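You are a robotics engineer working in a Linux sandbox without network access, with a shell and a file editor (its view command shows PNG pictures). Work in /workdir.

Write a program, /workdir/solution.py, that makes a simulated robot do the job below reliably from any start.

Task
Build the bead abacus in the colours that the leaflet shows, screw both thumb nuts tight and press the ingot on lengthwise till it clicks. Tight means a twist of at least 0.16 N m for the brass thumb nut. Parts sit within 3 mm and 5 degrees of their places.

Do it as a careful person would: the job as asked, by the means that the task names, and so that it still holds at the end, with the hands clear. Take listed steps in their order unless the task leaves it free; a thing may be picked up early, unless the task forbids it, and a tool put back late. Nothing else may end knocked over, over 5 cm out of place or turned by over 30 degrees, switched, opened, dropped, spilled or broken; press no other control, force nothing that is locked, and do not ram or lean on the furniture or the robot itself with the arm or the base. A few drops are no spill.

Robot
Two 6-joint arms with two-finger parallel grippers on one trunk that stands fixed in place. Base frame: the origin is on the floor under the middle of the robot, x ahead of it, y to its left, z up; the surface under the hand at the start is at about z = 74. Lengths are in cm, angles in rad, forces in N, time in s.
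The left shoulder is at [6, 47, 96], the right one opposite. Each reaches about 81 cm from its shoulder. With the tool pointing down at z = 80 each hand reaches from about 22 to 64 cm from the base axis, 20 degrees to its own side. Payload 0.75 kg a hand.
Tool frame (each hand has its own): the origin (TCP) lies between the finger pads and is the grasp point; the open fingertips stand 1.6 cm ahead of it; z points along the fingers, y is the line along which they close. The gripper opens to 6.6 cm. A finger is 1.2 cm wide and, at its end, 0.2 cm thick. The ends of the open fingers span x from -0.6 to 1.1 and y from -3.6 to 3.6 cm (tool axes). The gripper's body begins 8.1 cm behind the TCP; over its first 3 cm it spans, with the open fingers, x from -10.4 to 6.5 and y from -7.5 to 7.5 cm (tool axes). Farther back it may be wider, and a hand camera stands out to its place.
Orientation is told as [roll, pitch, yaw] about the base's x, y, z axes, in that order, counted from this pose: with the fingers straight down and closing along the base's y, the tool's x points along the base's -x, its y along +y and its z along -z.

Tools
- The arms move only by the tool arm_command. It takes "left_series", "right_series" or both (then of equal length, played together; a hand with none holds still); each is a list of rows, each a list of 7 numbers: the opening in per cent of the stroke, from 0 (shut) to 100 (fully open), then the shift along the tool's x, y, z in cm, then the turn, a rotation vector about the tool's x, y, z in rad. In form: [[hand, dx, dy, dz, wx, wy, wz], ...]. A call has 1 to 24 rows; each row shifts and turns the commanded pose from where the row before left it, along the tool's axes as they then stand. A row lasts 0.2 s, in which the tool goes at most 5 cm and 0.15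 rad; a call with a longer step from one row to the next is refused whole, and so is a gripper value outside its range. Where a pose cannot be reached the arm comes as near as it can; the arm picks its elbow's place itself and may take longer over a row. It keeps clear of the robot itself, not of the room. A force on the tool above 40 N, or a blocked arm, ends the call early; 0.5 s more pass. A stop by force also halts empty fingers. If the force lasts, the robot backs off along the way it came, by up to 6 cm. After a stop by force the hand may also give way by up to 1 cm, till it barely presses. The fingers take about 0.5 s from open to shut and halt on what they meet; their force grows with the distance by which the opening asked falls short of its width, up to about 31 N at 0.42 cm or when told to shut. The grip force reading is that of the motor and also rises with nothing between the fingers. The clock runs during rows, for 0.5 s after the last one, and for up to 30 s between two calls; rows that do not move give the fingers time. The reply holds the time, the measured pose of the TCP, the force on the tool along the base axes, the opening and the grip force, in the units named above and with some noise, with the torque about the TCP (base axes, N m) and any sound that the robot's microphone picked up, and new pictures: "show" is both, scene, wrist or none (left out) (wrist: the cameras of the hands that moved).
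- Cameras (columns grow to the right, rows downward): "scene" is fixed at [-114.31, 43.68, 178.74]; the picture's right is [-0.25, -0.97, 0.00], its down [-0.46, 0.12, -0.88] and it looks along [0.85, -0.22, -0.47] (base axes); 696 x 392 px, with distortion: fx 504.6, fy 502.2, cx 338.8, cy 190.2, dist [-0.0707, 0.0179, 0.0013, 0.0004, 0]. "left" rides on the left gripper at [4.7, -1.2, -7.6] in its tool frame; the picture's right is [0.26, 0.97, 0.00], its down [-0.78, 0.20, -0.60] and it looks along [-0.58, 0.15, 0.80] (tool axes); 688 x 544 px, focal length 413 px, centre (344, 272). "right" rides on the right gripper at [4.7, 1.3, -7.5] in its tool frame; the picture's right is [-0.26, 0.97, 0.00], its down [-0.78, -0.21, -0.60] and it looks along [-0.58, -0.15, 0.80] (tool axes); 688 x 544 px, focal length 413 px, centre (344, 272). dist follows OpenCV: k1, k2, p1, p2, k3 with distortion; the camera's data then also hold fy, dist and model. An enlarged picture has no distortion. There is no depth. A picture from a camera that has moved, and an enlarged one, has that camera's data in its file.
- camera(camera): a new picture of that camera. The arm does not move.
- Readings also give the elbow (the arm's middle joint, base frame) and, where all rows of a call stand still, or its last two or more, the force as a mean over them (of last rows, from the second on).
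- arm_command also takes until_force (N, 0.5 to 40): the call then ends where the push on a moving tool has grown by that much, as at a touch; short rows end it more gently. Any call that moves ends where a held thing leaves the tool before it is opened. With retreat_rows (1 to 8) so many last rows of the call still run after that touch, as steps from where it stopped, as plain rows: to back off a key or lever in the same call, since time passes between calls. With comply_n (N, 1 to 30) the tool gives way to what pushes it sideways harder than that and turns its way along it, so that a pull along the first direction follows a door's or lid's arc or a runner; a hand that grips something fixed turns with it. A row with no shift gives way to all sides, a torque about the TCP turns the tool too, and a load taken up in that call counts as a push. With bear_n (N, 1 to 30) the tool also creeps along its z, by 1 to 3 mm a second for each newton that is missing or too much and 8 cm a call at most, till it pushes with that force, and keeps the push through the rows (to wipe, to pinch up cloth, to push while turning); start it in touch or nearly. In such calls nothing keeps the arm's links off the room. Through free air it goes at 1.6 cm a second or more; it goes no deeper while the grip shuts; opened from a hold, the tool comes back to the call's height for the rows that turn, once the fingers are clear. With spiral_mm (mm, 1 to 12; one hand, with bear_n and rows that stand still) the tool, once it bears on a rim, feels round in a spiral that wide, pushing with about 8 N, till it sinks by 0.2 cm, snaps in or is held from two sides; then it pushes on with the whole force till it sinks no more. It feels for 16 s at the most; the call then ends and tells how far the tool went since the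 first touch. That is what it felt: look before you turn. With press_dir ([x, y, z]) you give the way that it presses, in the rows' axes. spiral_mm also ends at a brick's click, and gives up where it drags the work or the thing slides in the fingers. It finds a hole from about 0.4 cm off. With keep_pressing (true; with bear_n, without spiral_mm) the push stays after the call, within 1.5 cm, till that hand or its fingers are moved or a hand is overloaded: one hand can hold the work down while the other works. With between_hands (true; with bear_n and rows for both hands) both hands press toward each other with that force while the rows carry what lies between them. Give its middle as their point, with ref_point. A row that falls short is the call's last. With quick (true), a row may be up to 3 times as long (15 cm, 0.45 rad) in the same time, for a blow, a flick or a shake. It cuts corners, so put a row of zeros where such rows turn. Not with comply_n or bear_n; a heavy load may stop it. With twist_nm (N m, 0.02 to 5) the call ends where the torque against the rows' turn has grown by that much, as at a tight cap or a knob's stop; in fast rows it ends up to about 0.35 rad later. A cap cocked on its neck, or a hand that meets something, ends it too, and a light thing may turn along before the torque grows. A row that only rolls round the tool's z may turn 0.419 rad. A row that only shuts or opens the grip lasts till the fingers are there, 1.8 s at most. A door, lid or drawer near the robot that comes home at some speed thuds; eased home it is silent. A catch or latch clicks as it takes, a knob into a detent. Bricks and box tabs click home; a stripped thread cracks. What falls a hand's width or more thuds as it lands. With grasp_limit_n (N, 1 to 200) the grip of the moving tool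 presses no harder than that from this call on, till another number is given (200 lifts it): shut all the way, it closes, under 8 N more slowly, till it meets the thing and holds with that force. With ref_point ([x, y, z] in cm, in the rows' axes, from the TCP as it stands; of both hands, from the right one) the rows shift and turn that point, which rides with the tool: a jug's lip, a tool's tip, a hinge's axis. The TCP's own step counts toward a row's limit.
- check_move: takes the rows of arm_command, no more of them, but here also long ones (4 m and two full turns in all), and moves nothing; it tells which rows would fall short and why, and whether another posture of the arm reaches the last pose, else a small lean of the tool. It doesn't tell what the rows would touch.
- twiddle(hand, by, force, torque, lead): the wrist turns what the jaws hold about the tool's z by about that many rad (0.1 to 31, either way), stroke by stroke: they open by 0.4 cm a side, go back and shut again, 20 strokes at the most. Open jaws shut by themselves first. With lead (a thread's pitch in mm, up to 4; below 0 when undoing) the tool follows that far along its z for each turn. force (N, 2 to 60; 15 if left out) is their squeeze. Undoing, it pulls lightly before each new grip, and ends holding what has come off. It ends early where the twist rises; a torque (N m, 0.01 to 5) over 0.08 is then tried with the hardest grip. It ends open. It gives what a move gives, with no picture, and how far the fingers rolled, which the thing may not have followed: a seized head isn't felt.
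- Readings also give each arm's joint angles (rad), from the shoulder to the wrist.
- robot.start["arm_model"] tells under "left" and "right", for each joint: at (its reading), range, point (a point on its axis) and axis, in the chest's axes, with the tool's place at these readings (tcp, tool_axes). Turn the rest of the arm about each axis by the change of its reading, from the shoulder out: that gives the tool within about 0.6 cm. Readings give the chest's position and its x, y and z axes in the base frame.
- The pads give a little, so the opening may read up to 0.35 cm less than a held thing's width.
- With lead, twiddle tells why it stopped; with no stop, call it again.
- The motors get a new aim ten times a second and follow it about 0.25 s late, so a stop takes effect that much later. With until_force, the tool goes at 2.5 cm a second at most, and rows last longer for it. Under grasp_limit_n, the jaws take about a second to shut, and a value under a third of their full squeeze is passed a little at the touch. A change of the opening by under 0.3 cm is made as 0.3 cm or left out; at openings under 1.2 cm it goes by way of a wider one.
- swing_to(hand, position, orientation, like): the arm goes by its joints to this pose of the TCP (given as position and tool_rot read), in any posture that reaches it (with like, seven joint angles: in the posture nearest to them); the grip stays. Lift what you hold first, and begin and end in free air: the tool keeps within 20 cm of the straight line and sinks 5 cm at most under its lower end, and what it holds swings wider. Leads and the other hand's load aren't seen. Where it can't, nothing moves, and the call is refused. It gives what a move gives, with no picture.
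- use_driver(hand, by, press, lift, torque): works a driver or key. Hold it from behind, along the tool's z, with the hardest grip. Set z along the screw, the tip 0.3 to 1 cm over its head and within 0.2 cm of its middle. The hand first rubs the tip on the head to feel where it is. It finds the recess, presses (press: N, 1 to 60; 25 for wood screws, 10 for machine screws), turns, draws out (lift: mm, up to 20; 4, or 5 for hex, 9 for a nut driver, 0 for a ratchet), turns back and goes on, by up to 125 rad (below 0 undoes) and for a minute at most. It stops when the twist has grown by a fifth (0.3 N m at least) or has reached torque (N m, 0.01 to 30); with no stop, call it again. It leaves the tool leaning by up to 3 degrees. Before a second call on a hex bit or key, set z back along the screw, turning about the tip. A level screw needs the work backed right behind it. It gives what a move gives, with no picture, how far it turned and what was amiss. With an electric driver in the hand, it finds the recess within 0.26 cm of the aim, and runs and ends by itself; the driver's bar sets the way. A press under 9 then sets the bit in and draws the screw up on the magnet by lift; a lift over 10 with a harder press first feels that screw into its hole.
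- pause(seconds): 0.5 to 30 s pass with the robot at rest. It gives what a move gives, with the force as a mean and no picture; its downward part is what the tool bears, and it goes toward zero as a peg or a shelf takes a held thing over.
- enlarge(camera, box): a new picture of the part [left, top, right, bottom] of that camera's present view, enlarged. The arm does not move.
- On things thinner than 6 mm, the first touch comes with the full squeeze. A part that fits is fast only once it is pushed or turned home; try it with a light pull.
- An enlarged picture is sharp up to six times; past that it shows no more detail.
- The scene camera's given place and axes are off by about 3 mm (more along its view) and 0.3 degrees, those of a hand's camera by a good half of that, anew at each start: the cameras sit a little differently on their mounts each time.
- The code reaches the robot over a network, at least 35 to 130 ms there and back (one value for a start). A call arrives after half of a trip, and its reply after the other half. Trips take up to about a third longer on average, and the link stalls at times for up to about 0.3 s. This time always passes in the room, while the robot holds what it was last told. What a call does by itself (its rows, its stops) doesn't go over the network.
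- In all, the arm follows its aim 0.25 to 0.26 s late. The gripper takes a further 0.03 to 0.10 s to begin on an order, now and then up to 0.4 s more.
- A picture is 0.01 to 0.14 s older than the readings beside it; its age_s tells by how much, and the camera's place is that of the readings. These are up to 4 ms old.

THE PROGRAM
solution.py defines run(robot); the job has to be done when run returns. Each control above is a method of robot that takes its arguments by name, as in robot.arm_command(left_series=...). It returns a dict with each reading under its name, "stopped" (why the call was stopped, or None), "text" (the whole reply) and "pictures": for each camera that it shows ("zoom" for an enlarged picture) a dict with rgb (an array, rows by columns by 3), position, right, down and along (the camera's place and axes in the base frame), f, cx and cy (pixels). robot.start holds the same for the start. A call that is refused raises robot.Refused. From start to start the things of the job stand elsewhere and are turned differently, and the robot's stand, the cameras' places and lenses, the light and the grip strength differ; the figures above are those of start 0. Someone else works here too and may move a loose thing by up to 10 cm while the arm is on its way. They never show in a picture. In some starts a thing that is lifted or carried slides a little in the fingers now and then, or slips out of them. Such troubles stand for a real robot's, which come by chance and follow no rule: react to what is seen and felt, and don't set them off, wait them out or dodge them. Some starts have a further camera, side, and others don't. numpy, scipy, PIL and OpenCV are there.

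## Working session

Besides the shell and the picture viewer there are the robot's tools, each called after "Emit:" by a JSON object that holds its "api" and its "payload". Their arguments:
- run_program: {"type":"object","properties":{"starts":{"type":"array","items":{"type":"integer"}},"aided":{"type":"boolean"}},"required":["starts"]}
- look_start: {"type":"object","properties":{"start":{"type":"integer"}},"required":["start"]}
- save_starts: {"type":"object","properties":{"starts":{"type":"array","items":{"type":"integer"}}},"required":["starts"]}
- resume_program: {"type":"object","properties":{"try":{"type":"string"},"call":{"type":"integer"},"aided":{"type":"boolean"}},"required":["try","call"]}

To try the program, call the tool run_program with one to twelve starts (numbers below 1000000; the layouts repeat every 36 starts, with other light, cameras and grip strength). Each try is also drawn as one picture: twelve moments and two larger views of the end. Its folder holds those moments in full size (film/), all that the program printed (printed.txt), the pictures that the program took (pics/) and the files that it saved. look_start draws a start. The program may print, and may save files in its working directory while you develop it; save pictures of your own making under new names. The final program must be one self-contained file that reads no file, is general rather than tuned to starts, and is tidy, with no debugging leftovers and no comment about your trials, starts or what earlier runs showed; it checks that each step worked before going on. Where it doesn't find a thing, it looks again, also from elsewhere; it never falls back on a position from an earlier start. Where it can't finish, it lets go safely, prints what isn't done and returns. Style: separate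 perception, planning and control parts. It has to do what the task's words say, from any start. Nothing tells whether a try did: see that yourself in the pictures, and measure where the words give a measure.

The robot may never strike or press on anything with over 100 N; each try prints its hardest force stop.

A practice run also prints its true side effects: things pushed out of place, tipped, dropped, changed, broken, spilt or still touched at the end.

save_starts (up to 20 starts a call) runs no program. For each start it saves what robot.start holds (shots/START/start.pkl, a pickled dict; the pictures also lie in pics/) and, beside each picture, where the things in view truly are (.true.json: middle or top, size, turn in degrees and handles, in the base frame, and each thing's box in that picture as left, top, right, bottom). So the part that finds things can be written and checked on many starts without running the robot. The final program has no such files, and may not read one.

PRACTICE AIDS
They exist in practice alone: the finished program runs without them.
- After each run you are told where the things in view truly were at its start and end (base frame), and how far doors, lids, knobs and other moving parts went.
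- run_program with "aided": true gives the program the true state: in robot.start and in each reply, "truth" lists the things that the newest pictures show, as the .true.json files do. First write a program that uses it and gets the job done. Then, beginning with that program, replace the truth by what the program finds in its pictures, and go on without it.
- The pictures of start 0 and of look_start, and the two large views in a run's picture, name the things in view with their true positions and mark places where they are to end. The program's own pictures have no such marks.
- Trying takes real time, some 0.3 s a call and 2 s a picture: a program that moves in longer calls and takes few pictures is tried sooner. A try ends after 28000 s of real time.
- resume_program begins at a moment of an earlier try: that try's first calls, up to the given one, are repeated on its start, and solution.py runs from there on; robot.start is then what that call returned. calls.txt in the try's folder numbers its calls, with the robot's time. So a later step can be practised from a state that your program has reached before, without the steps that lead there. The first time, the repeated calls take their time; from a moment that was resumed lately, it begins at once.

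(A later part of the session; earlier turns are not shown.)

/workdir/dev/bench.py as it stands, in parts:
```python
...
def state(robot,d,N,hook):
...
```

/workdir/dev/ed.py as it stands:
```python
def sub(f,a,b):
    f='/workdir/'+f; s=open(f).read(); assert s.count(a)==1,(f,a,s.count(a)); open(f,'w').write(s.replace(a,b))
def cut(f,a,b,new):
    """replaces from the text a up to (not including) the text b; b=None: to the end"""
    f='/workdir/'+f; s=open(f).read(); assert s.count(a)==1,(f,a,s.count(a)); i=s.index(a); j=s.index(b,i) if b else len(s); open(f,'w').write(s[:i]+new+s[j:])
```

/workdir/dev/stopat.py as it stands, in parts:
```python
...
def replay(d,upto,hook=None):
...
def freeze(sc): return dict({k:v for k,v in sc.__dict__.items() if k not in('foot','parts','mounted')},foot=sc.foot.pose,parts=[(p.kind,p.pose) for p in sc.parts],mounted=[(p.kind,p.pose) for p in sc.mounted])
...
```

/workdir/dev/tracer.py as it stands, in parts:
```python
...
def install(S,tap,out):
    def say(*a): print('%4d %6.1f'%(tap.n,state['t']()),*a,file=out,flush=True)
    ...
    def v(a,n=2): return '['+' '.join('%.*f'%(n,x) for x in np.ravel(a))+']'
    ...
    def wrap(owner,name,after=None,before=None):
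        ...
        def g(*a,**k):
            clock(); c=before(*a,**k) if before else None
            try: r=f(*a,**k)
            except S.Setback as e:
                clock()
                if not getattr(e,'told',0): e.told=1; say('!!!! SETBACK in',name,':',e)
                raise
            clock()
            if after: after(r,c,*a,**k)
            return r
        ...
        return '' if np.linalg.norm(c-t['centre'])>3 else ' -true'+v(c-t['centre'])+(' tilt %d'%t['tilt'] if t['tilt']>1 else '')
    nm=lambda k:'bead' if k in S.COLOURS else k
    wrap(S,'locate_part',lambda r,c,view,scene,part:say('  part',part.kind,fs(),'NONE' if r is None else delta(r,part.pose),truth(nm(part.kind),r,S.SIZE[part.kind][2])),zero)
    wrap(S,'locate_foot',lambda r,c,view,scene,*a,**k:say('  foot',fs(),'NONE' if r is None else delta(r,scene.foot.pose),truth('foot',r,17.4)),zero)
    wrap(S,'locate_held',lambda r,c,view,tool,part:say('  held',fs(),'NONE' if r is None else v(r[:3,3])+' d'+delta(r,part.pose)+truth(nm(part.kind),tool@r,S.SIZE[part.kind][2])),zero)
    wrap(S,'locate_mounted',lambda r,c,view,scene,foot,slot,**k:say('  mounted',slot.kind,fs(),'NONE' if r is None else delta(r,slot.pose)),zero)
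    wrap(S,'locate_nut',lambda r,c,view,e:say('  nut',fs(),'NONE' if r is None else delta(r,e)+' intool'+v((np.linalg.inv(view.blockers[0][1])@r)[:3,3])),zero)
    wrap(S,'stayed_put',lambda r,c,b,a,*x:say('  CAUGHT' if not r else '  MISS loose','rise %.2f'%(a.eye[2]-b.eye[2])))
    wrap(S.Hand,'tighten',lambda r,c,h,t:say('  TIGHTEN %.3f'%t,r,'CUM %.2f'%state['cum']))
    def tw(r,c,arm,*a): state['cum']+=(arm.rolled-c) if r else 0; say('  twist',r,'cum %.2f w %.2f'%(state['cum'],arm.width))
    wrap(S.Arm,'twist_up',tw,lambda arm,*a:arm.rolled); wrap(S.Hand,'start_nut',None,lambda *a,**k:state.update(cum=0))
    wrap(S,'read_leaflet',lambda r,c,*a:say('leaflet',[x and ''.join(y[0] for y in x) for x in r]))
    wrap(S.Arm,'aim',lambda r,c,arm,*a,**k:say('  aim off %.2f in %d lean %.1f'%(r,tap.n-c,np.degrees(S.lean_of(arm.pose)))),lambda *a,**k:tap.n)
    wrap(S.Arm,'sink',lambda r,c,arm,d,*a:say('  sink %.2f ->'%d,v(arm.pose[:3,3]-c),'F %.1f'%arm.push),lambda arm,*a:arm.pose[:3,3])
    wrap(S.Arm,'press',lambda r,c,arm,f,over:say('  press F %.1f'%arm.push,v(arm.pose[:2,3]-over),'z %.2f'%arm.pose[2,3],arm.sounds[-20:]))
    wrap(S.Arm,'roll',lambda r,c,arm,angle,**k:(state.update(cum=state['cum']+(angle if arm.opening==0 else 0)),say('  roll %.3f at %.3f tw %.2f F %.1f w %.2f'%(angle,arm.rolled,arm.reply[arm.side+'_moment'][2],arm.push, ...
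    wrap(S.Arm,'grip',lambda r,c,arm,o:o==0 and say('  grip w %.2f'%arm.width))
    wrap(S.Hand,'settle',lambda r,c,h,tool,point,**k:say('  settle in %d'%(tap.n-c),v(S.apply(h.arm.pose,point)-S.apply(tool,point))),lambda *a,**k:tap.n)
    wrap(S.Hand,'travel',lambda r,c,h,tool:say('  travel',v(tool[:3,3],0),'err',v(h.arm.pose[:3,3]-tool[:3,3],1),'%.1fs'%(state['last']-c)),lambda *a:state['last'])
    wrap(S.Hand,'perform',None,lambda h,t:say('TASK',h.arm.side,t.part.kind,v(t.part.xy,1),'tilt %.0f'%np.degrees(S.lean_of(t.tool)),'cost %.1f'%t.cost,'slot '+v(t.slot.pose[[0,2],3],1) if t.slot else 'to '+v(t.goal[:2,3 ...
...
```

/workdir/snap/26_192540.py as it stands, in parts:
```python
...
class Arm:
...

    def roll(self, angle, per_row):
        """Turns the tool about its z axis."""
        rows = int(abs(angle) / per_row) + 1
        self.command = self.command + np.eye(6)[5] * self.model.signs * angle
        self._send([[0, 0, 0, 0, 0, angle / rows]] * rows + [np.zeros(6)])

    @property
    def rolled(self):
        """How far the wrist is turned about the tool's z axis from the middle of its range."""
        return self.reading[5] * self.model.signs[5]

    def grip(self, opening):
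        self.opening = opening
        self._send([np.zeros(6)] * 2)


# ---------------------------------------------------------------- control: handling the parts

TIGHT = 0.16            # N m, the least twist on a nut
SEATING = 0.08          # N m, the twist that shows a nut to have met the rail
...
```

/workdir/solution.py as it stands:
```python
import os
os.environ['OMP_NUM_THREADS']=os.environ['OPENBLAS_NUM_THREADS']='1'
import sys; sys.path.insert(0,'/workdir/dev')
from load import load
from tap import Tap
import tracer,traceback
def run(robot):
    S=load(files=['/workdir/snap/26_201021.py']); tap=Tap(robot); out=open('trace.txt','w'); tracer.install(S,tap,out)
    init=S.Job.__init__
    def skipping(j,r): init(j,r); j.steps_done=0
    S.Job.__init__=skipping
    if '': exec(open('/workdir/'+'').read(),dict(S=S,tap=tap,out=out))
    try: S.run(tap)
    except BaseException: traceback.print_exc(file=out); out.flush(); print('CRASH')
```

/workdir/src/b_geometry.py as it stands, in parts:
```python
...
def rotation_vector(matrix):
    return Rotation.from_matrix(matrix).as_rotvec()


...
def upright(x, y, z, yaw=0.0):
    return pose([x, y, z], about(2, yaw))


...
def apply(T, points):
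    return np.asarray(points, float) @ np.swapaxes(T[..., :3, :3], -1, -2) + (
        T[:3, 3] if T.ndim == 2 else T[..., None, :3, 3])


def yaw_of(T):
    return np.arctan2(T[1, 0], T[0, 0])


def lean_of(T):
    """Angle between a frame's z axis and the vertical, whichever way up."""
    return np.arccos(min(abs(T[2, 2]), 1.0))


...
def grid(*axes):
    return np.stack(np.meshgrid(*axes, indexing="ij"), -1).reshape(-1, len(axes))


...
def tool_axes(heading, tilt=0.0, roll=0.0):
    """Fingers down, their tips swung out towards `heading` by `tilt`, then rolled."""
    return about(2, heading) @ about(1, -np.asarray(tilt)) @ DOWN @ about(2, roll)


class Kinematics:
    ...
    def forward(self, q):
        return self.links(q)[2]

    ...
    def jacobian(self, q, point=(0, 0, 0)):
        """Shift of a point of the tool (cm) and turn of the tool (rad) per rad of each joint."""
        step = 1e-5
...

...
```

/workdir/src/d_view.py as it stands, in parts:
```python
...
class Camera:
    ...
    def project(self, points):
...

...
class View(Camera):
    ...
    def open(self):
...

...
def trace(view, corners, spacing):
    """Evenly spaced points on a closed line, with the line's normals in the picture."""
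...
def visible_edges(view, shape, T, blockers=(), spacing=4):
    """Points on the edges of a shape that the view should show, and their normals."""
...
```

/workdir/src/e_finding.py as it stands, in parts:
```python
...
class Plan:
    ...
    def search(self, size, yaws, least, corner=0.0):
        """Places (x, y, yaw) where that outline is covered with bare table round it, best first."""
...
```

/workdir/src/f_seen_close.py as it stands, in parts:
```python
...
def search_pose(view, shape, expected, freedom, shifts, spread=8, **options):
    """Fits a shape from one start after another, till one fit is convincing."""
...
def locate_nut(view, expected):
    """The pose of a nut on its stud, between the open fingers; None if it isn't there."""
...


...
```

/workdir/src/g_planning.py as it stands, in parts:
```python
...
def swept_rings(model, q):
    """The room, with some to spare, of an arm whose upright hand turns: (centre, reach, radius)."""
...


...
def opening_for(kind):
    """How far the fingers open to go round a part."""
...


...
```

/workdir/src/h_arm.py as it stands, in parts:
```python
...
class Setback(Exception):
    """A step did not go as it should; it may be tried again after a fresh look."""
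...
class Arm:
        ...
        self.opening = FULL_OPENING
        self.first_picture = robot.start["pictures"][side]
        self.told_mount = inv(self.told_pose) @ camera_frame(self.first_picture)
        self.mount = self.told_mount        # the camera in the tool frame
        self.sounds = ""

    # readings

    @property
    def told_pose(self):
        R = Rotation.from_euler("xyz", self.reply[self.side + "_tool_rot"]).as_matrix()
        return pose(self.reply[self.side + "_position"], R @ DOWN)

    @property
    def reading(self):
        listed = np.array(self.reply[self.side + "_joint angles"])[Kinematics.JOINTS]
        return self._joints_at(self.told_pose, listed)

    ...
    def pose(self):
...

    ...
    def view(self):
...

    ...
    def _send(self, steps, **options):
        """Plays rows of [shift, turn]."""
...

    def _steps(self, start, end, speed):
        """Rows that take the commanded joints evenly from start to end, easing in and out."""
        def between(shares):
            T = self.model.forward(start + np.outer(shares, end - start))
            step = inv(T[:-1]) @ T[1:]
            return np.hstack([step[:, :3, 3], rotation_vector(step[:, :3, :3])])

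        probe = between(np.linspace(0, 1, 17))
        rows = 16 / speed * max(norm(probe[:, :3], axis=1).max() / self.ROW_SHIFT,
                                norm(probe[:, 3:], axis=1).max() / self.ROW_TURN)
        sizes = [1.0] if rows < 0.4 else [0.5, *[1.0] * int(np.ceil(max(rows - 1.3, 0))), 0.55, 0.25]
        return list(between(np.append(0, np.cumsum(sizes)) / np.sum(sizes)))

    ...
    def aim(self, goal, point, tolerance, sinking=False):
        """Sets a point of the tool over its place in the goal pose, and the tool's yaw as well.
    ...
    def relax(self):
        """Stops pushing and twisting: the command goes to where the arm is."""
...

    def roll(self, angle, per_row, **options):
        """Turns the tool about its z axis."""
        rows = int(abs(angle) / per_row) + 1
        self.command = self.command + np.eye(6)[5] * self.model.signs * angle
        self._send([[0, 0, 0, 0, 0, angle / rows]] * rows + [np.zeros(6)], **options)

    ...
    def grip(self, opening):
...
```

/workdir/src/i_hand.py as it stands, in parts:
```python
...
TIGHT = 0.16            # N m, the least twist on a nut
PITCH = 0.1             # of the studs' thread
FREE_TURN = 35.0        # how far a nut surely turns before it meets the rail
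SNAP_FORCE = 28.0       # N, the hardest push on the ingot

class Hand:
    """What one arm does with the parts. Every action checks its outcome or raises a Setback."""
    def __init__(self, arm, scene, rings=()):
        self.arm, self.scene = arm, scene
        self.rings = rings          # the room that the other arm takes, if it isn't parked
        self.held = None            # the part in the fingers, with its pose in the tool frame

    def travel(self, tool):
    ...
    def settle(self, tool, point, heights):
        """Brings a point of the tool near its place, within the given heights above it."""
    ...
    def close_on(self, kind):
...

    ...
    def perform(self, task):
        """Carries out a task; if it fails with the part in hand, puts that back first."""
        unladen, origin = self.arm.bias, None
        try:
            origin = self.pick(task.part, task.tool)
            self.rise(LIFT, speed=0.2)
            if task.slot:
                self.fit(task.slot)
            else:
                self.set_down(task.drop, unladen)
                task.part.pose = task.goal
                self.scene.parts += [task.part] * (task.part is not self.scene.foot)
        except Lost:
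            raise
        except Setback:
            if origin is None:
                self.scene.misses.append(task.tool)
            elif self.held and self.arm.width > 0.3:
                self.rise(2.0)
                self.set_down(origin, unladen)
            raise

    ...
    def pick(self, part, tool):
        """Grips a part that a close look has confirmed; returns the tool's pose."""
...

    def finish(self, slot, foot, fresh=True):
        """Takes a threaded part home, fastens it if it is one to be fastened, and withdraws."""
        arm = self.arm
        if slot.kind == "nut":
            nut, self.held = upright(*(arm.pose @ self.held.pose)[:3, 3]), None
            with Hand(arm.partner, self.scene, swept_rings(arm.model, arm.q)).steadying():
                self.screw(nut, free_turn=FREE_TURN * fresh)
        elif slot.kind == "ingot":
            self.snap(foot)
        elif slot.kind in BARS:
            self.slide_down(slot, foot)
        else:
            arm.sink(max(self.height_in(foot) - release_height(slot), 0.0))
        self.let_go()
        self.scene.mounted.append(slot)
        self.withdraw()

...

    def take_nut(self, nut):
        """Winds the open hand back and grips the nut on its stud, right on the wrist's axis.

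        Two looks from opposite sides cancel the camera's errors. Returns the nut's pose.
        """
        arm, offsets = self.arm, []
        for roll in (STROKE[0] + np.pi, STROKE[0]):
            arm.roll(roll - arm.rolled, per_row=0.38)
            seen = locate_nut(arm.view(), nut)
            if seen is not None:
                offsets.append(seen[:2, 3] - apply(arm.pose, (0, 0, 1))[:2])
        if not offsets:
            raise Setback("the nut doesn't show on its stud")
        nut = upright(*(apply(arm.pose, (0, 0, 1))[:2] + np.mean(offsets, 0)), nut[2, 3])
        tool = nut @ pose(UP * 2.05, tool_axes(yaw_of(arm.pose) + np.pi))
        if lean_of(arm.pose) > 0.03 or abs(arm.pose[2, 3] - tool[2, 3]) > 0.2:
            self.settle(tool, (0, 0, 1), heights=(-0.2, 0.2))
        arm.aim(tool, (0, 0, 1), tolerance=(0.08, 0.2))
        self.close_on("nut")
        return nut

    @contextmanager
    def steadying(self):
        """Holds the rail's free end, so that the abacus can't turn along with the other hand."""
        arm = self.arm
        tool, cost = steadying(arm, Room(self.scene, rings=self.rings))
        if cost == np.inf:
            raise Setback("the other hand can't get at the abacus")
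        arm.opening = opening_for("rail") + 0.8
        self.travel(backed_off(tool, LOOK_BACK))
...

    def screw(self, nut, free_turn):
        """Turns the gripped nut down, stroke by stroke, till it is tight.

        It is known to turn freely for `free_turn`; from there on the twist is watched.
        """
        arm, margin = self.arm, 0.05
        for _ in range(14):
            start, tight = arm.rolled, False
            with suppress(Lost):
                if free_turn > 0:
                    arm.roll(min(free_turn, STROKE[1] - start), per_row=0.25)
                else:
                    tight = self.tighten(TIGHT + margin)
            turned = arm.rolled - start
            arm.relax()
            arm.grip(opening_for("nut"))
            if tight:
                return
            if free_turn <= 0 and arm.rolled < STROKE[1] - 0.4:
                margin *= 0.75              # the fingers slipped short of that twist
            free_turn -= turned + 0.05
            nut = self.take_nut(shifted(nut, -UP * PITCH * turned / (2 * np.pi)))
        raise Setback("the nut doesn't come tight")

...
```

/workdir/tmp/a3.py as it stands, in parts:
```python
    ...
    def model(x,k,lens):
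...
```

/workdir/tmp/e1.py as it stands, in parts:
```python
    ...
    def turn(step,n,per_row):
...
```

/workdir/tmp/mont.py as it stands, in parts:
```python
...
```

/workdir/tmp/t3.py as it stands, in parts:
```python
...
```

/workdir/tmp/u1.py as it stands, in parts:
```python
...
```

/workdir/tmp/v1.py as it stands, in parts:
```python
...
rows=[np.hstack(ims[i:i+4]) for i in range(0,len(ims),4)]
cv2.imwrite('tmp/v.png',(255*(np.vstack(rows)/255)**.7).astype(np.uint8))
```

```bash
cd /workdir
python3 - <<'E'
import sys; sys.path.insert(0,'dev')
from ed import *
f='src/h_arm.py'
sub(f,'''    def _steps(self, start, end, speed):
        """Rows that take the commanded joints evenly from start to end, easing in and out."""
        def between(shares):
            T = self.model.forward(start + np.outer(shares, end - start))
            step = inv(T[:-1]) @ T[1:]
            return np.hstack([step[:, :3, 3], rotation_vector(step[:, :3, :3])])
''','''    def _rows(self, commands):
        """The shifts and turns that lead from each of these joint commands to the next."""
        T = self.model.forward(commands)
        step = inv(T[:-1]) @ T[1:]
        return np.hstack([step[:, :3, 3], rotation_vector(step[:, :3, :3])])

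    def _steps(self, start, end, speed):
        """Rows that take the commanded joints evenly from start to end, easing in and out."""
        def between(shares):
            return self._rows(start + np.outer(shares, end - start))
''')
cut(f,'    def roll(self, angle','    @property\n    def rolled','''    def roll(self, angle, per_row):
        """Turns the tool about its z axis."""
        rows = int(abs(angle) / per_row) + 1
        self.command = self.command + np.eye(6)[5] * self.model.signs * angle
        self._send([[0, 0, 0, 0, 0, angle / rows]] * rows + [np.zeros(6)])

    def twist_up(self, torque, point):
        """Half a turn about a point of the tool, or less. Returns whether the twist rose to `torque`."""
        change = np.outer(np.arange(24) * self.ROW_TURN, np.eye(6)[5] * self.model.signs)
        stray = (self.model.forward(self.q + change) - self.pose)[:, :2] @ np.append(point, 1)
        change[:, 3:5] = -stray @ inv(self.model.jacobian(self.q, point)[:2, 3:5]).T
        rows, self.command = self._rows(self.command + change), self.command + change[-1]
        try:
            self._send([*rows, np.zeros(6)], twist_nm=torque)
        except Resisted:
            return True
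        return False

''')
f='src/i_hand.py'
sub(f,'''FREE_TURN = 35.0        # how far a nut surely turns before it meets the rail
''','''THREAD = 0.6            # how far a nut goes down its stud till it meets the rail
PAD_MIDDLE = 0.3        # along the tool's x; a nut that is twisted hard rolls out of any other grip
''')
sub(f,'''        self.pick(task.part, task.tool)
        self.finish(task.slot, self.scene.foot.pose, fresh=False)
''','''        self.pick(task.part, task.tool)
        self.finish(task.slot, self.scene.foot.pose, standing=task.part.pose)
''')
cut(f,'    def finish(self','        elif slot.kind == "ingot":','''    def finish(self, slot, foot, standing=None):
        """Takes a threaded part home, fastens it if it is one to be fastened, and withdraws.

        `standing` is the pose of a part that was found on its pin, rather than just put there.
        """
        arm = self.arm
        if slot.kind == "nut":
            place, self.held = (arm.pose @ self.held.pose)[:2, 3], None
            gap = THREAD if standing is None else standing[2, 3] - self.scene.table - RAIL_TOP
            with Hand(arm.partner, self.scene, swept_rings(arm.model, arm.q)).steadying():
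                self.screw(place, gap, counted=standing is None)
''')
cut(f,'    def take_nut(self','    @contextmanager','''    def take_nut(self, place, gap, offset):
        """Winds the open hand back and grips the nut on its stud, `offset` off the wrist's axis.

        Two looks from opposite sides cancel the camera's errors. Returns the stud's place.
        """
        arm, height, aside = self.arm, self.scene.table + RAIL_TOP + max(gap, 0.0), []

        def over_nut(offset):
            return pose([*place, height + 2.05], tool_axes(yaw_of(arm.pose) + np.pi)) @ pose([-offset, 0, 0])

        arm.relax()
        arm.grip(opening_for("nut"))
        arm.aim(over_nut(0), (0, 0, 1), tolerance=(0.4, 0.2))
        for roll in (STROKE[0] + np.pi, STROKE[0]):
            arm.roll(roll - arm.rolled, per_row=0.38)
            if (seen := locate_nut(arm.view(), upright(*place, height))) is not None:
                aside.append(seen[:2, 3] - apply(arm.pose, (0, 0, 1))[:2])
        if not aside:
            raise Setback("the nut doesn't show on its stud")
        place = apply(arm.pose, (0, 0, 1))[:2] + np.mean(aside, 0)
        tool = over_nut(offset)
        if lean_of(arm.pose) > 0.03 or abs(arm.pose[2, 3] - tool[2, 3]) > 0.15:
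            self.settle(tool, (offset, 0, 1), heights=(-0.15, 0.15))
        arm.aim(tool, (offset, 0, 1), tolerance=(0.08, 0.2))
        self.close_on("nut")
        return place

''')
cut(f,'    def screw(self',None,'''    def screw(self, place, gap, counted):
        """Turns the gripped nut down, stroke by stroke, till it is tight.

        It stands `gap` above the rail. If that is `counted` from the thread's start, the twist
        need not be watched before the last half turn.
        """
        arm, margin, resisted = self.arm, 0.05, False
        for stroke in range(20):
            free_turn = counted * (2 * np.pi * gap / PITCH - 1.5)
            watched = free_turn < 0.3
            if stroke or watched:
                place = self.take_nut(place, gap, PAD_MIDDLE * watched)
            start, before, resisted = arm.rolled, resisted, False
            with suppress(Lost):
                if watched:
                    resisted = arm.twist_up(TIGHT + margin, (PAD_MIDDLE, 0, 1))
                else:
                    arm.roll(min(free_turn, STROKE[1] - start), per_row=0.25)
            gap -= PITCH * (arm.rolled - start) / (2 * np.pi)
            if resisted and (before or counted and gap < 0):
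                arm.relax()
                return arm.grip(opening_for("nut"))
            if gap < -PITCH / 4 and not resisted:
                margin = max(0.7 * margin, 0.015)       # the fingers slip short of that twist
        raise Setback("the nut doesn't come tight")
''')
f='dev/tracer.py'
cut(f,"    wrap(S.Hand,'tighten'","    wrap(S,'read_leaflet'","""    def tw0(arm,t,p): state['cum0']=arm.rolled; return arm.pose
    def tw(r,c,arm,t,p): state['cum']+=arm.rolled-state['cum0']; say('  TIGHTEN %.3f'%t,r,'CUM %.2f w %.2f tw %.2f F %.1f z %.2f'%(state['cum'],arm.width,arm.reply[arm.side+'_moment'][2],arm.push,arm.pose[2,3]),'drift',v((S.apply(arm.pose,p)-S.apply(c,p))@arm.pose[:3,:3]))
    wrap(S.Arm,'twist_up',tw,tw0); wrap(S.Hand,'start_nut',None,lambda *a,**k:state.update(cum=0))
""")
sub(f,"if not getattr(e,'told',0):","if not getattr(e,'told',0) and not isinstance(e,S.Resisted):")
E
sed -n '/def start_nut/,/def take_nut/p' src/i_hand.py | head -30; python3 tmp/t3.py 024_start128 'TASK|part |SETB|SURVEY' 305 400
```

```text
    def start_nut(self, foot, touching):
        """Gives the nut a first turn, and tries with a light pull whether its thread has caught."""
        arm = self.arm
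        nut, self.held = self.held, None
        if not touching:
            arm.sink(0.5)
        arm.roll(0.7, per_row=0.15)
        seat = arm.pose[2, 3]
        arm.sink(-0.7)
        before, height = arm.view(), arm.pose[2, 3]
        for pull in (1.0, 1.2, 1.4, 1.6, 1.8):
            if arm.pose[2, 3] < height + 0.7:
                arm.sink(-pull)
        caught = not stayed_put(before, arm.view(), self.scene.shape_of(self.scene.foot), foot,
                                (SHAPES["nut"], arm.pose @ nut.pose))
        for _ in range(2):
            if caught and arm.pose[2, 3] > seat + 0.15:
                arm.sink(arm.pose[2, 3] - seat + 0.3)
        self.held = nut
        return caught

    def take_nut(self, place, gap, offset):
 317 TASK left red [32.3 17.5] tilt 0 cost 0.3 slot [4.4 7.2] | F[28.0, -0.3] y-81 t0
 319 part red sup 0.45 n 78 x9 NONE | 
 319 !!!! SETBACK in pick : the red part isn't where it was | 
 352 SURVEY rounds 3 foot [27.9 0.1] 99 {'rail': 1, 'beam': 1, 'red': 1, 'nut': 2, 'green': 1, 'ingo | 
 352 TASK right green [34.4 -18.2] tilt 10 cost 2.3 slot [0.0 7.2] | 
 354 part green sup 0.95 n 75 [0.14 -0.08 -0.01][0.0 -0.0 0.0] -true[0.11 0.29 -0.01] | 
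 372 TASK left red [32.3 17.3] tilt 0 cost 2.3 slot [4.4 7.2] | F[28.0, -0.4] y-81 t0
 374 part red sup 0.48 n 77 x9 NONE | 
 374 !!!! SETBACK in pick : the red part isn't where it was | 
```

```bash
cd /workdir && python3 - <<'E'
import sys; sys.path.insert(0,'dev')
from ed import *
f='src/i_hand.py'
sub(f,'''            place, self.held = (arm.pose @ self.held.pose)[:2, 3], None
''','''            self.held = None
''')
sub(f,'self.screw(place, gap, counted','self.screw(gap, counted')
sub(f,"Two looks from opposite sides cancel the camera's errors. Returns the stud's place.","Two looks from opposite sides cancel the camera's errors.")
sub(f,'''        self.close_on("nut")
        return place
''','''        self.close_on("nut")
''')
cut(f,'    def screw(self',None,'''    def screw(self, gap, counted):
        """Turns the gripped nut down, stroke by stroke, till it is tight.

        It stands `gap` above the rail. If that is `counted` from the thread's start, the twist
        need not be watched before the last bit.
        """
        arm, margin, resisted = self.arm, 0.05, False
        place = apply(arm.pose, (0, 0, 1))[:2]
        for stroke in range(20):
            free_turn = counted * (2 * np.pi * gap / PITCH - 0.9)
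            watched = free_turn < 0.3
            grip = (PAD_MIDDLE * watched, 0, 1)
            if stroke or watched:
                self.take_nut(place, gap, grip)
            place, start, resisted_before, resisted = apply(arm.pose, grip)[:2], arm.rolled, resisted, False
            with suppress(Lost):
                if watched:
                    resisted = arm.twist_up(TIGHT + margin, grip)
                else:
                    arm.roll(min(free_turn, STROKE[1] - start), per_row=0.25)
            gap -= PITCH * (arm.rolled - start) / (2 * np.pi)
            if resisted and (resisted_before or counted and gap < 0):
                arm.relax()
                return arm.grip(opening_for("nut"))
            if gap < -PITCH / 4 and not resisted:
                margin = max(0.7 * margin, 0.015)       # the fingers slip short of that twist
        raise Setback("the nut doesn't come tight")
''')
cut(f,'    def take_nut(self','    @contextmanager','''    def take_nut(self, place, gap, grip):
        """Winds the open hand back and grips the nut on its stud, at the tool's point `grip`.

        Two looks from opposite sides cancel the camera's errors.
        """
        arm, height, aside = self.arm, self.scene.table + RAIL_TOP + max(gap, 0.0), []

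        def over_nut(point):
            return pose([*place, height + 1.05], tool_axes(yaw_of(arm.pose) + np.pi)) @ inv(pose(point))

        arm.relax()
        arm.grip(opening_for("nut"))
        arm.aim(over_nut((0, 0, 1)), (0, 0, 1), tolerance=(0.45, 0.2))
        for roll in (STROKE[0] + np.pi, STROKE[0]):
            arm.roll(roll - arm.rolled, per_row=0.38)
            if (seen := locate_nut(arm.view(), upright(*place, height))) is not None:
                aside.append(seen[:2, 3] - apply(arm.pose, (0, 0, 1))[:2])
        if not aside:
            raise Setback("the nut doesn't show on its stud")
        place = apply(arm.pose, (0, 0, 1))[:2] + np.mean(aside, 0)
        tool = over_nut(grip)
        if lean_of(arm.pose) > 0.03 or abs(arm.pose[2, 3] - tool[2, 3]) > 0.15:
            self.settle(tool, grip, heights=(-0.15, 0.15))
        arm.aim(tool, grip, tolerance=(0.08, 0.2))
        self.close_on("nut")

''')
E
ls runs/024_start128/pics | awk -F_ '$1>=317 && $1<=320 || $1>=373 && $1<=375'; cat dev/stopat.py; sed -n 1,178p src/d_view.py
```

```text
317_left.json
317_left.png
375_left.json
375_left.png
"""dev: replay a logged try with its own snapshot up to call n and hand back the live objects"""
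import sys,re; sys.path.insert(0,'/workdir/dev')
from load import *; from tap import *
def replay(d,upto,hook=None):
    txt=open(d+'/solution.py').read(); snap=re.search(r"files=\['(.*?)'",txt).group(1); S=load(files=[snap]); tap=Tap(None,d,upto,log=False); jobs=[]
    skip=int(re.search(r'steps_done=(\d+)',txt).group(1)); init=S.Job.__init__
    def skipping(j,r): init(j,r); j.steps_done=skip; jobs.append(j)
    S.Job.__init__=skipping
    m=re.search(r"if '(tmp/.*?)'",txt)
    if m: exec(open('/workdir/'+m.group(1)).read(),dict(S=S,tap=tap,out=open('/dev/null','w')))
    if hook: hook(S,tap)
    try: S.run(tap)
    except End as e: print(e)
    return S,tap,jobs[0]
def freeze(sc): return dict({k:v for k,v in sc.__dict__.items() if k not in('foot','parts','mounted')},foot=sc.foot.pose,parts=[(p.kind,p.pose) for p in sc.parts],mounted=[(p.kind,p.pose) for p in sc.mounted])
def thaw(S,d):
    sc=S.Scene.__new__(S.Scene); sc.__dict__.update(d); sc.foot=S.Part('foot',d['foot']); sc.mounted=[S.Part(*p) for p in d['mounted']]; sc.parts=[S.Part(*p) for p in d['parts']]; return sc
# ---------------------------------------------------------------- perception: pictures


def camera_frame(picture):
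    left, _, right = np.linalg.svd(np.stack([picture[k] for k in ("right", "down", "along")], 1))
    return pose(picture["position"], left @ right)


class Camera:
    """The lens that took a picture, set in a given pose."""

    def __init__(self, picture, frame, blockers=()):
        self.focal = picture["f"]
        self.centre = np.array([picture["cx"], picture["cy"]]) - 0.5
        self.size = np.array(picture["rgb"].shape[1::-1])
        self.frame = frame
        self.blockers = list(blockers)      # (shape, pose) of what stands in the way

    @property
    def eye(self):
        return self.frame[:3, 3]

    def project(self, points):
        local = (points - self.eye) @ self.frame[:3, :3]
        return local[..., :2] / np.maximum(local[..., 2:], 0.5) * self.focal + self.centre

    def inside(self, pixels, border=1):
        return ((pixels >= border) & (pixels < self.size - 1 - border)).all(-1)

    def hidden(self, points, bodies, margin=0.1):
        result = np.zeros(len(points), bool)
        for shape, T in bodies:
            back = inv(T)
            eye, local = apply(back, self.eye), apply(back, points)
            for solid in shape.solids:
                result |= solid.hides(eye, local, margin)
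        return result

    def silhouette(self, bodies, grow=0):
        """The pixels that these bodies take up, grown or shrunk by so many."""
        mask = np.zeros(self.size[::-1], np.uint8)
        for shape, T in bodies:
            for solid in shape.solids:
                corners = self.project(apply(T, solid.corners)).round().astype(np.int32)
                cv2.fillConvexPoly(mask, cv2.convexHull(corners), 1)
        change = cv2.dilate if grow > 0 else cv2.erode
        return change(mask, np.ones((2 * abs(grow) + 1,) * 2, np.uint8)) > 0


class View(Camera):
    """A picture with the pose of the camera that took it."""

    def __init__(self, picture, frame, blockers=()):
        super().__init__(picture, frame, blockers)
        self.rgb = cv2.GaussianBlur(picture["rgb"].astype(np.float32), (0, 0), 0.8)

    def sample(self, image, pixels):
        """Image values at a two-dimensional array of pixel positions."""
        return cv2.remap(image, pixels.astype(np.float32), None, cv2.INTER_LINEAR,
                         borderMode=cv2.BORDER_REPLICATE)

    @cached_property
    def open(self):
        return ~self.silhouette(self.blockers, 6)

    @cached_property
    def tint(self):
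        """Log red over green, blue over green, and green, less those of the table nearby."""
        red, green, blue = np.moveaxis(np.log(self.rgb + 4), -1, 0)
        colour = np.dstack([red - green, blue - green, green])
        coarse, usable = np.ascontiguousarray(colour[4::8, 4::8]), self.open[4::8, 4::8]
        teal = usable & (coarse[..., 0] < -0.1) & (coarse[..., 2] > 3.3)
        table = np.median(coarse[teal], 0) if teal.sum() > 30 else np.float32([-0.24, -0.05, 4.7])
        for blur, tolerance in ((8, [0.15, 0.1, 0.6]), (3, [0.1, 0.07, 0.3])):
            weight = (usable & (np.abs(coarse - table) < tolerance).all(-1)).astype(np.float32)
            table = ((cv2.GaussianBlur(coarse * weight[..., None], (0, 0), blur) + 0.02 * table)
                     / (cv2.GaussianBlur(weight, (0, 0), blur)[..., None] + 0.02))
        return (colour - cv2.resize(table, tuple(self.size))).astype(np.float16)

    @cached_property
    def bare(self):
        """The pixels that show nothing but table, in light or in shadow."""
        tint = np.maximum(self.tint, [-np.inf, -np.inf, 0]).astype(np.float32)
        return norm(tint / np.float32([0.12, 0.1, 0.27]), axis=-1) < 1.15


def trace(view, corners, spacing):
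    """Evenly spaced points on a closed line, with the line's normals in the picture."""
    pixels = view.project(corners)
    step = np.roll(pixels, -1, 0) - pixels
    length = norm(step, axis=1) + 1e-9
    reach = np.append(0, np.cumsum(length))
    count = int(np.clip(reach[-1] / spacing, 12, 400))
    along = (np.arange(count) + 0.5) * reach[-1] / count
    k = np.searchsorted(reach, along) - 1
    share = (along - reach[k]) / length[k]
    depth = np.maximum((corners - view.eye) @ view.frame[:3, 2], 0.5)
    share = share * depth[k] / (share * depth[k] + (1 - share) * np.roll(depth, -1)[k])
    points = corners[k] + share[:, None] * (np.roll(corners, -1, 0) - corners)[k]
    return points, (step[:, ::-1] * [1, -1] / length[:, None])[k]


def visible_edges(view, shape, T, blockers=(), spacing=4):
    """Points on the edges of a shape that the view should show, and their normals."""
    lines = [(apply(T, rim), None) for rim in shape.rims]
    for solid in shape.solids:
        corners = apply(T, solid.corners)
        hull = cv2.convexHull(view.project(corners).astype(np.float32), returnPoints=False)
        lines.append((corners[hull.ravel()], solid))
    traces = [trace(view, corners, spacing) for corners, _ in lines]
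    points, normals = (np.vstack(column) for column in zip(*traces))
    owner = np.concatenate([[i] * len(t[0]) for i, t in enumerate(traces)])
    keep = view.inside(view.project(points), 4)
    points, normals, owner = points[keep], normals[keep], owner[keep]
    hidden = view.hidden(points, view.blockers + list(blockers))
    back = inv(T)
    eye, local = apply(back, view.eye), apply(back, points)
    for i, (_, solid) in enumerate(lines):
        if solid is not None and len(shape.solids) > 1:
            hidden |= (owner != i) & solid.hides(eye, local)
    return points[~hidden], normals[~hidden]


def find_edges(view, pixels, normals, spread):
    """Along each normal: how far off the likeliest edge lies, and its contrast."""
    offsets = np.arange(-np.ceil(2.5 * spread) - 1.5, np.ceil(2.5 * spread) + 1.6, 0.5)
    places = pixels[:, None] + normals[:, None] * offsets[:, None]
    side = normals[:, None, ::-1] * [1, -1]
    profile = sum(view.sample(view.rgb, places + shift * side) for shift in (-1.5, 0, 1.5)) / 3
    step = profile[:, 2:] - profile[:, :-2]
    step -= 0.5 * step.mean(-1, keepdims=True)
    contrast = norm(step, axis=-1) / (profile.mean((1, 2))[:, None] + 25)
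    before, peak, after = contrast[:, :-2], contrast[:, 1:-1], contrast[:, 2:]
    offsets = offsets[2:-2]
    peak = peak * ((peak >= before) & (peak >= after))
    best = (np.sqrt(peak) * np.exp(-0.25 * (offsets / spread) ** 2)).argmax(1)
    before, peak, after = (a[np.arange(len(best)), best] for a in (before, peak, after))
    bend = np.minimum(before - 2 * peak + after, -1e-6)
    return offsets[best] + np.clip(0.25 * (before - after) / bend, -0.25, 0.25), peak


@dataclass
class Fit:
    pose: np.ndarray
    support: float = 0.0        # share of the expected edges that were found in place
    count: int = 0              # how many edge points were in view


def fit_pose(view, shape, expected, freedom, start=None, blockers=(), spread=5.0, axes=np.eye(3)):
    """Moves a shape till its edges lie on those of the picture.

    `freedom` gives the likely error of `expected`: three shifts and three turns, along `axes`.
    """
    T = expected if start is None else start
    axes = np.kron(np.eye(2), axes)
    stiffness = axes / np.maximum(freedom, 1e-4) ** 2 @ axes.T
    for spread in np.append(np.geomspace(max(spread, 1.2), 1.2, 5), [1.0, 1.0]):
        points, normals = visible_edges(view, shape, T, blockers)
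        if len(points) < 10:
            return Fit(T)
        pixels = view.project(points)
        miss, contrast = find_edges(view, pixels, normals, spread)
        arm = points - T[:3, 3]
        motions = [np.broadcast_to(axis, arm.shape) for axis in np.eye(3)]
        motions += [np.cross(axis, arm) for axis in np.eye(3)]
        slope = np.stack([((view.project(points + 1e-4 * motion) - pixels) * normals).sum(1) / 1e-4
                          for motion in motions], 1)
        drift = np.append(T[:3, 3] - expected[:3, 3],
                          rotation_vector(T[:3, :3] @ expected[:3, :3].T))
        trust = 0.3 * contrast**2 / (contrast**2 + 0.04**2)
        step = np.zeros(6)
        for _ in range(4):
            weight = trust / (1 + ((miss - slope @ step) / spread) ** 2) ** 2
            step = np.linalg.solve((slope.T * weight) @ slope + stiffness,
                                   (slope.T * weight) @ miss - stiffness @ drift)
        T = pose(T[:3, 3] + step[:3], rotation(step[3:]) @ T[:3, :3])
    found = (np.abs(miss - slope @ step) < 1.3) & (contrast > 0.03)
    return Fit(T, found.mean(), len(found))
```

```bash
cd /workdir && python3 tmp/t3.py 024_start128 'TASK.*red|part red|SETB|SURVEY' 372 460; cat dev/load.py; cat > tmp/u3.py <<'E'
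import sys; sys.path.insert(0,'/workdir/dev')
from stopat import *
calls=[]
def hook(S,tap):
    f=S.locate_part
    def g(view,scene,part):
        r=f(view,scene,part)
        if r is None: calls.append((view,part.kind,part.pose.copy(),freeze(scene)))
        return r
    S.locate_part=g
S,tap,job=replay('runs/024_start128',376,hook)
pickle.dump([(v.rgb,v.frame,v.focal,v.centre,k,T) for v,k,T,sc in calls],open('tmp/u3.pkl','wb'))
import cv2
ims=[]
for v,k,T,sc in calls:
    fit=S.search_pose(v,S.SHAPES[k],T,np.array([.5,.5,.06,0,0,0]),S.grid([-.6,0,.6],[-.6,0,.6],[0]))
    print(fit.support,fit.count,fit.pose[:3,3]-T[:3,3])
    im=v.rgb.astype(np.uint8).copy(); p,n=S.visible_edges(v,S.SHAPES[k],fit.pose)
    for x,y in v.project(p): im[int(round(y)),int(round(x))]=(255,255,0)
    c=v.project(T[:3,3]+[0,0,.8]).astype(int); ims.append(cv2.resize(im[max(c[1]-90,0):c[1]+90,c[0]-90:c[0]+90],(540,540),interpolation=cv2.INTER_NEAREST))
cv2.imwrite('tmp/v.png',np.hstack(ims)[...,::-1])
E
time python3 tmp/u3.py
```

```text
 372 TASK left red [32.3 17.3] tilt 0 cost 2.3 slot [4.4 7.2] | F[28.0, -0.4] y-81 t0
 374 part red sup 0.48 n 77 x9 NONE | 
 374 !!!! SETBACK in pick : the red part isn't where it was | 
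 407 SURVEY rounds 4 foot [27.9 0.3] 99 {'beam': 1, 'rail': 1, 'yellow': 3, 'red': 1, 'nut': 2, 'ing | 
 407 TASK left red [32.3 17.4] tilt 0 cost 2.3 slot [4.4 7.2] | 
 409 part red sup 0.52 n 77 x9 [0.03 0.02 -0.02][-0.0 0.0 -0.0] -true[-0.05 0.15 -0.02] | 
import glob,types,sys,pickle,numpy as np
np.set_printoptions(precision=2,suppress=True,linewidth=170)
def source(): return '\n\n'.join(open(f).read() for f in sorted(glob.glob('/workdir/src/*.py')))
def load(g=None,files=None):
    m=types.ModuleType('sol'); sys.modules['sol']=m
    for f in files or sorted(glob.glob('/workdir/src/*.py')): exec(compile(open(f).read(),f,'exec'),m.__dict__)
    if g is not None: g.update({k:v for k,v in m.__dict__.items() if not k.startswith('__')})
    return m
sys.path.insert(0,'/workdir/tmp')
from mont import mont
import cv2
def overlay(S,view,items,gamma=.65,crop=None,scale=1,text=''):
    im=(255*(np.clip(view.rgb,0,255)/255)**gamma).astype(np.uint8)[...,::-1].copy(); o=np.zeros(2)
    if crop is not None:
        c,r=crop; M=np.array([[scale,0,r*scale-c[0]*scale],[0,scale,r*scale-c[1]*scale]],float); im=cv2.warpAffine(im,M,(int(2*r*scale),int(2*r*scale)),flags=cv2.INTER_CUBIC); o=M[:,2]
    elif scale!=1: im=cv2.warpAffine(im,np.array([[scale,0,0],[0,scale,0.]]),tuple((view.size*scale).astype(int)))
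    for it in items:
        P,N=S.visible_edges(view,it[0],it[1],it[2] if len(it)>2 else ())
        if not len(P): continue
        uv=view.project(P); m,c=S.find_edges(view,uv,N,1.)
        for p,ok in zip(uv*scale+o,(abs(m)<1.3)&(c>.03)): cv2.circle(im,tuple(np.round(p*8).astype(int)),6,(255,80,0) if ok else (255,0,255),-1,cv2.LINE_AA,3)
    cv2.putText(im,text,(3,14),0,.5,(255,255,255),1); return im
def shapefit(S,make,x0,cases,sig=None,iters=6,sp0=3):
    """cases: (view,T,freedom,blockers,args); alternates pose fits with shape steps (joint GN via Schur)"""
    x=np.array(x0,float); x0=x.copy(); Ts=[c[1] for c in cases]; sig=np.full(len(x),.2) if sig is None else np.array(sig)
    for it in range(iters):
        H=np.diag(1/sig**2); g=-(x-x0)/sig**2; sp=max(1,sp0*.6**it); sup=[]
        for i,(v,T0,fr,bl,args) in enumerate(cases):
            sh=make(*args,*x); f=S.fit_pose(v,sh,T0,fr,start=Ts[i],blockers=bl,spread=sp); T=Ts[i]=f.pose; sup.append(f.support)
            P,N=S.visible_edges(v,sh,T,bl); uv=v.project(P); m,c=S.find_edges(v,uv,N,sp); w=.3*c**2/(c**2+.04**2)/(1+(m/sp)**2)**2
            def verts(s): return np.vstack([q.corners for q in s.solids]+list(s.rims))
            V=S.apply(T,verts(sh)); segs=[]; o=0
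            for r in [q.corners for q in sh.solids]:
                h=cv2.convexHull(v.project(V[o:o+len(r)]).astype(np.float32),returnPoints=False).ravel()+o; segs+=list(zip(h,np.roll(h,-1))); o+=len(r)
            for r in sh.rims: h=np.arange(len(r))+o; segs+=list(zip(h,np.roll(h,-1))); o+=len(r)
            a,b=np.array(segs).T; D=V[b]-V[a]; t=np.clip(((P[:,None]-V[a])*D).sum(-1)/((D*D).sum(-1)+1e-12),0,1); k=np.linalg.norm(V[a]+t[...,None]*D-P[:,None],axis=-1).argmin(1); t=t[np.arange(len(P)),k][:,None]; a,b=a[k],b[k]
            Js=[]
            for j in range(len(x)):
                y=x.copy(); y[j]+=1e-3; dV=S.apply(T,verts(make(*args,*y)))-V; Js.append(((v.project(P+dV[a]*(1-t)+dV[b]*t)-uv)*N).sum(1)/1e-3)
            arm=P-T[:3,3]; Jp=np.stack([((v.project(P+1e-4*mo)-uv)*N).sum(1)/1e-4 for mo in [np.broadcast_to(e,arm.shape) for e in np.eye(3)]+[np.cross(e,arm) for e in np.eye(3)]],1); Js=np.stack(Js,1)
            st=1/np.maximum(fr,1e-4)**2; dr=np.r_[T[:3,3]-T0[:3,3],S.rotation_vector(T[:3,:3]@T0[:3,:3].T)]
            A=(Jp.T*w)@Jp+np.diag(st); B=(Jp.T*w)@Js; gp=(Jp.T*w)@m-st*dr
            H+=(Js.T*w)@Js-B.T@np.linalg.solve(A,B); g+=(Js.T*w)@m-B.T@np.linalg.solve(A,gp)
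        x+=np.linalg.solve(H,g)
    print('shape',np.round(x,3).tolist(),'sd',np.round(np.sqrt(np.diag(np.linalg.inv(H))),3).tolist(),'support %.2f'%np.mean(sup)); return x,Ts
MOUNT={'left':([4.712,-1.226,-7.635],[-.5438,-.4184,1.264]),'right':([4.701,1.2635,-7.494],[-.4482,-.5825,1.7589])}
def draw_scene(S,sc,views=None,scale=1.5):
    P=S.Plan; im=np.full(P.XY.shape[:2]+(3,),60,np.uint8); im[sc.to_edge>0]=(130,120,80)
    if views:
        pts=np.dstack([P.XY,np.full(P.XY.shape[:2],sc.table+.9)]); acc=0; n=0
        for v in views:
            px=v.project(pts); ok=(v.inside(px)&(v.sample(np.uint8(v.open),px)>0))*(v.eye[2]-sc.table)**4/np.linalg.norm(pts-v.eye,axis=-1)**4; acc=acc+v.sample(v.rgb,px)*ok[...,None]; n=n+ok
        im=(acc/(n[...,None]+1e-9)).astype(np.uint8)[...,::-1].copy(); im[sc.to_edge==0]//=2
    for h,c in ((3.,(255,0,255)),(14.,(0,0,255))): im[sc.to_clutter[h]==0]=c
    im=cv2.resize(im[::-1,::-1],None,fx=scale,fy=scale); H,W=P.XY.shape[:2]
    px=lambda p:np.round(np.stack([W-.5-(p[...,1]+72)/P.CELL,H-.5-(p[...,0]-10)/P.CELL],-1)*scale).astype(np.int32)
    for p in sc.parts+[sc.foot]:
        cv2.polylines(im,[px(S.apply(p.pose,S.rectangle(*S.SIZE[p.kind])))],True,(255,255,255),1); cv2.putText(im,p.kind[:2],tuple(int(a) for a in px(p.xy)+[7,-5]),0,.4,(0,255,255))
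    cv2.polylines(im,[px(S.apply(sc.leaflet,S.SHEET_CORNERS))],True,(0,255,0),1); return im
Setback: the red part isn't where it was
Setback: the red part isn't where it was
log ended
0.44871794871794873 78 [-0.1  -0.02 -0.01]
0.4805194805194805 77 [ 0.08 -0.01 -0.02]
real	0m23.063s
user	0m25.139s
sys	0m0.368s
```

View /workdir/tmp/v.png

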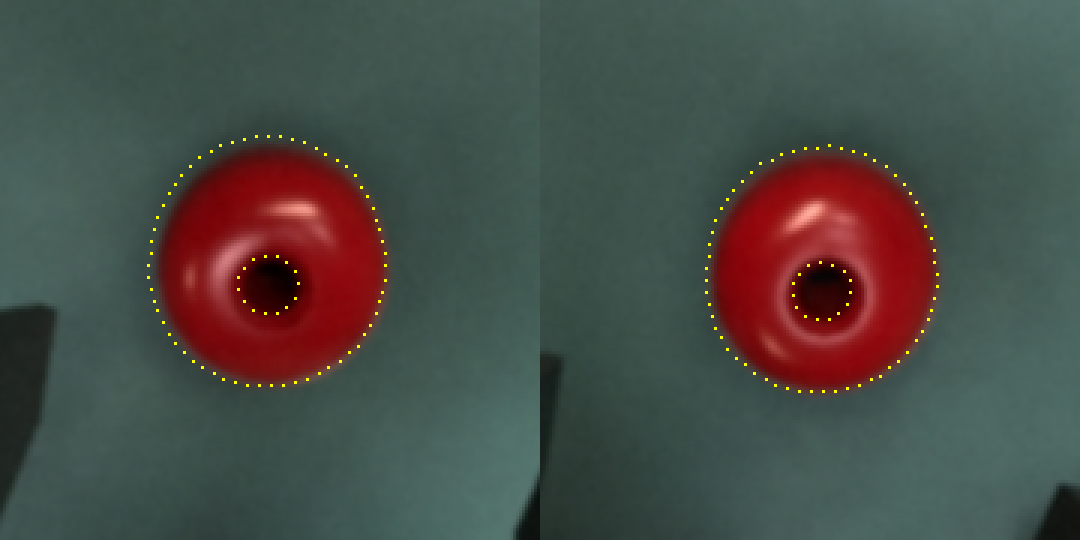

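```bash
cd /workdir && grep -h CAL runs/024_start*/trace.txt | cut -c1-170; python3 - <<'E'
import re,glob,collections,numpy as np
for f in sorted(glob.glob('runs/024_start*/trace.txt')):
    D=collections.defaultdict(list); side=None; F=collections.defaultdict(list)
    for l in open(f):
        if m:=re.search(r'TASK (\w+)',l): side=m[1][0]
        if m:=re.search(r'part (\w+) sup ([\d.]+)',l): D[side].append('%s%d'%(m[1][0],100*float(m[2])))
        if m:=re.search(r'foot sup ([\d.]+).*-true\[(\S+) (\S+) (\S+)\]',l): F[side].append([float(x) for x in m.groups()])
    for s in 'lr': print(f[9:17],s,' '.join(D[s]),'| foot',np.round(np.median(F[s],0),2))
E
```

```text
  31   52.7 CAL True [-1.6 -0.1 0.2 4.2 0.9 0.1][0.03 -0.10 0.13] [-1.0 -0.0 0.3 3.0 0.4 -0.9][-0.10 0.21 -0.29]
  31   52.1 CAL True [0.8 0.3 0.1 -3.0 -0.0 2.7][-0.02 -0.06 -0.06] [-0.2 -0.0 -0.0 1.7 -0.3 -0.7][0.02 0.08 -0.22]
  31   53.1 CAL True [0.6 0.5 -0.3 -3.7 1.3 0.7][0.04 -0.03 0.37] [0.7 0.1 -0.1 0.1 -2.0 -2.5][0.09 -0.00 -0.33]
  31   51.1 CAL True [-0.2 0.3 -0.0 -0.1 0.2 -0.4][-0.11 0.10 -0.16] [-1.4 -0.4 0.6 4.9 -1.3 0.2][-0.07 0.30 -0.26]
  31   53.7 CAL True [-1.4 -0.3 0.2 4.0 0.2 0.4][-0.04 -0.04 0.17] [-0.7 0.5 -0.7 1.8 1.2 -1.9][-0.12 0.02 0.37]
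  31   51.3 CAL True [-0.5 0.6 -0.7 -0.7 0.4 -0.0][0.13 -0.16 0.29] [-0.2 0.2 -0.7 3.2 -2.3 -1.9][0.12 0.05 -0.23]
start123 l r95 g92 r91 w100 r83 w100 g100 g100 g99 b100 y92 y97 n63 i100 i99 | foot [ 0.87 -0.27 -0.15  0.  ]
start123 r w88 n76 w91 w100 r80 r85 y93 r100 r100 n78 | foot [ 0.88 -0.16  0.19 -0.24]
start125 l r71 w100 r80 g96 w100 g95 r85 r83 b100 b100 y89 y86 y95 n56 i95 | foot [ 0.88  0.11  0.19 -0.18]
start125 r g99 g100 r87 r92 w97 g100 r100 n72 n77 n86 | foot [ 0.86 -0.18  0.24 -0.09]
start127 l w90 r77 y90 g99 r81 r76 w96 r97 g94 g91 g97 b8 b100 y85 y88 n78 n77 | foot [ 0.86  0.2   0.51 -0.02]
start127 r w95 n98 n76 w99 g100 w93 r81 r96 y90 r100 n80 n76 n81 n83 n89 i86 | foot [ 0.85  0.2   0.32 -0.09]
start128 l w76 g97 r61 g82 w89 g97 r57 r45 r48 r52 b97 y62 y54 n53 n51 | foot [ 0.84  0.1   0.09 -0.38]
start128 r i99 r92 r79 g100 w95 w90 g95 y95 r100 n65 n94 i100 | foot [ 0.86 -0.01  0.42 -0.15]
start129 l y91 n80 g100 i89 r95 g100 r96 w97 r100 g99 g100 b100 y89 | foot [ 0.89 -0.12 -0.2   0.02]
start129 r r88 w100 g100 w100 r87 r80 y85 y92 r100 n77 n56 n67 n61 n61 | foot [ 0.89  0.08 -0.03 -0.13]
start130 l g100 i87 g100 r74 r94 w97 r92 g99 b100 y91 y80 r100 n64 n71 i97 | foot [ 0.89  0.84  0.3  -0.17]
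start130 r g94 r82 w100 g100 w95 g96 r91 r86 y88 n80 | foot [ 0.82  0.53  0.6  -0.34]
```

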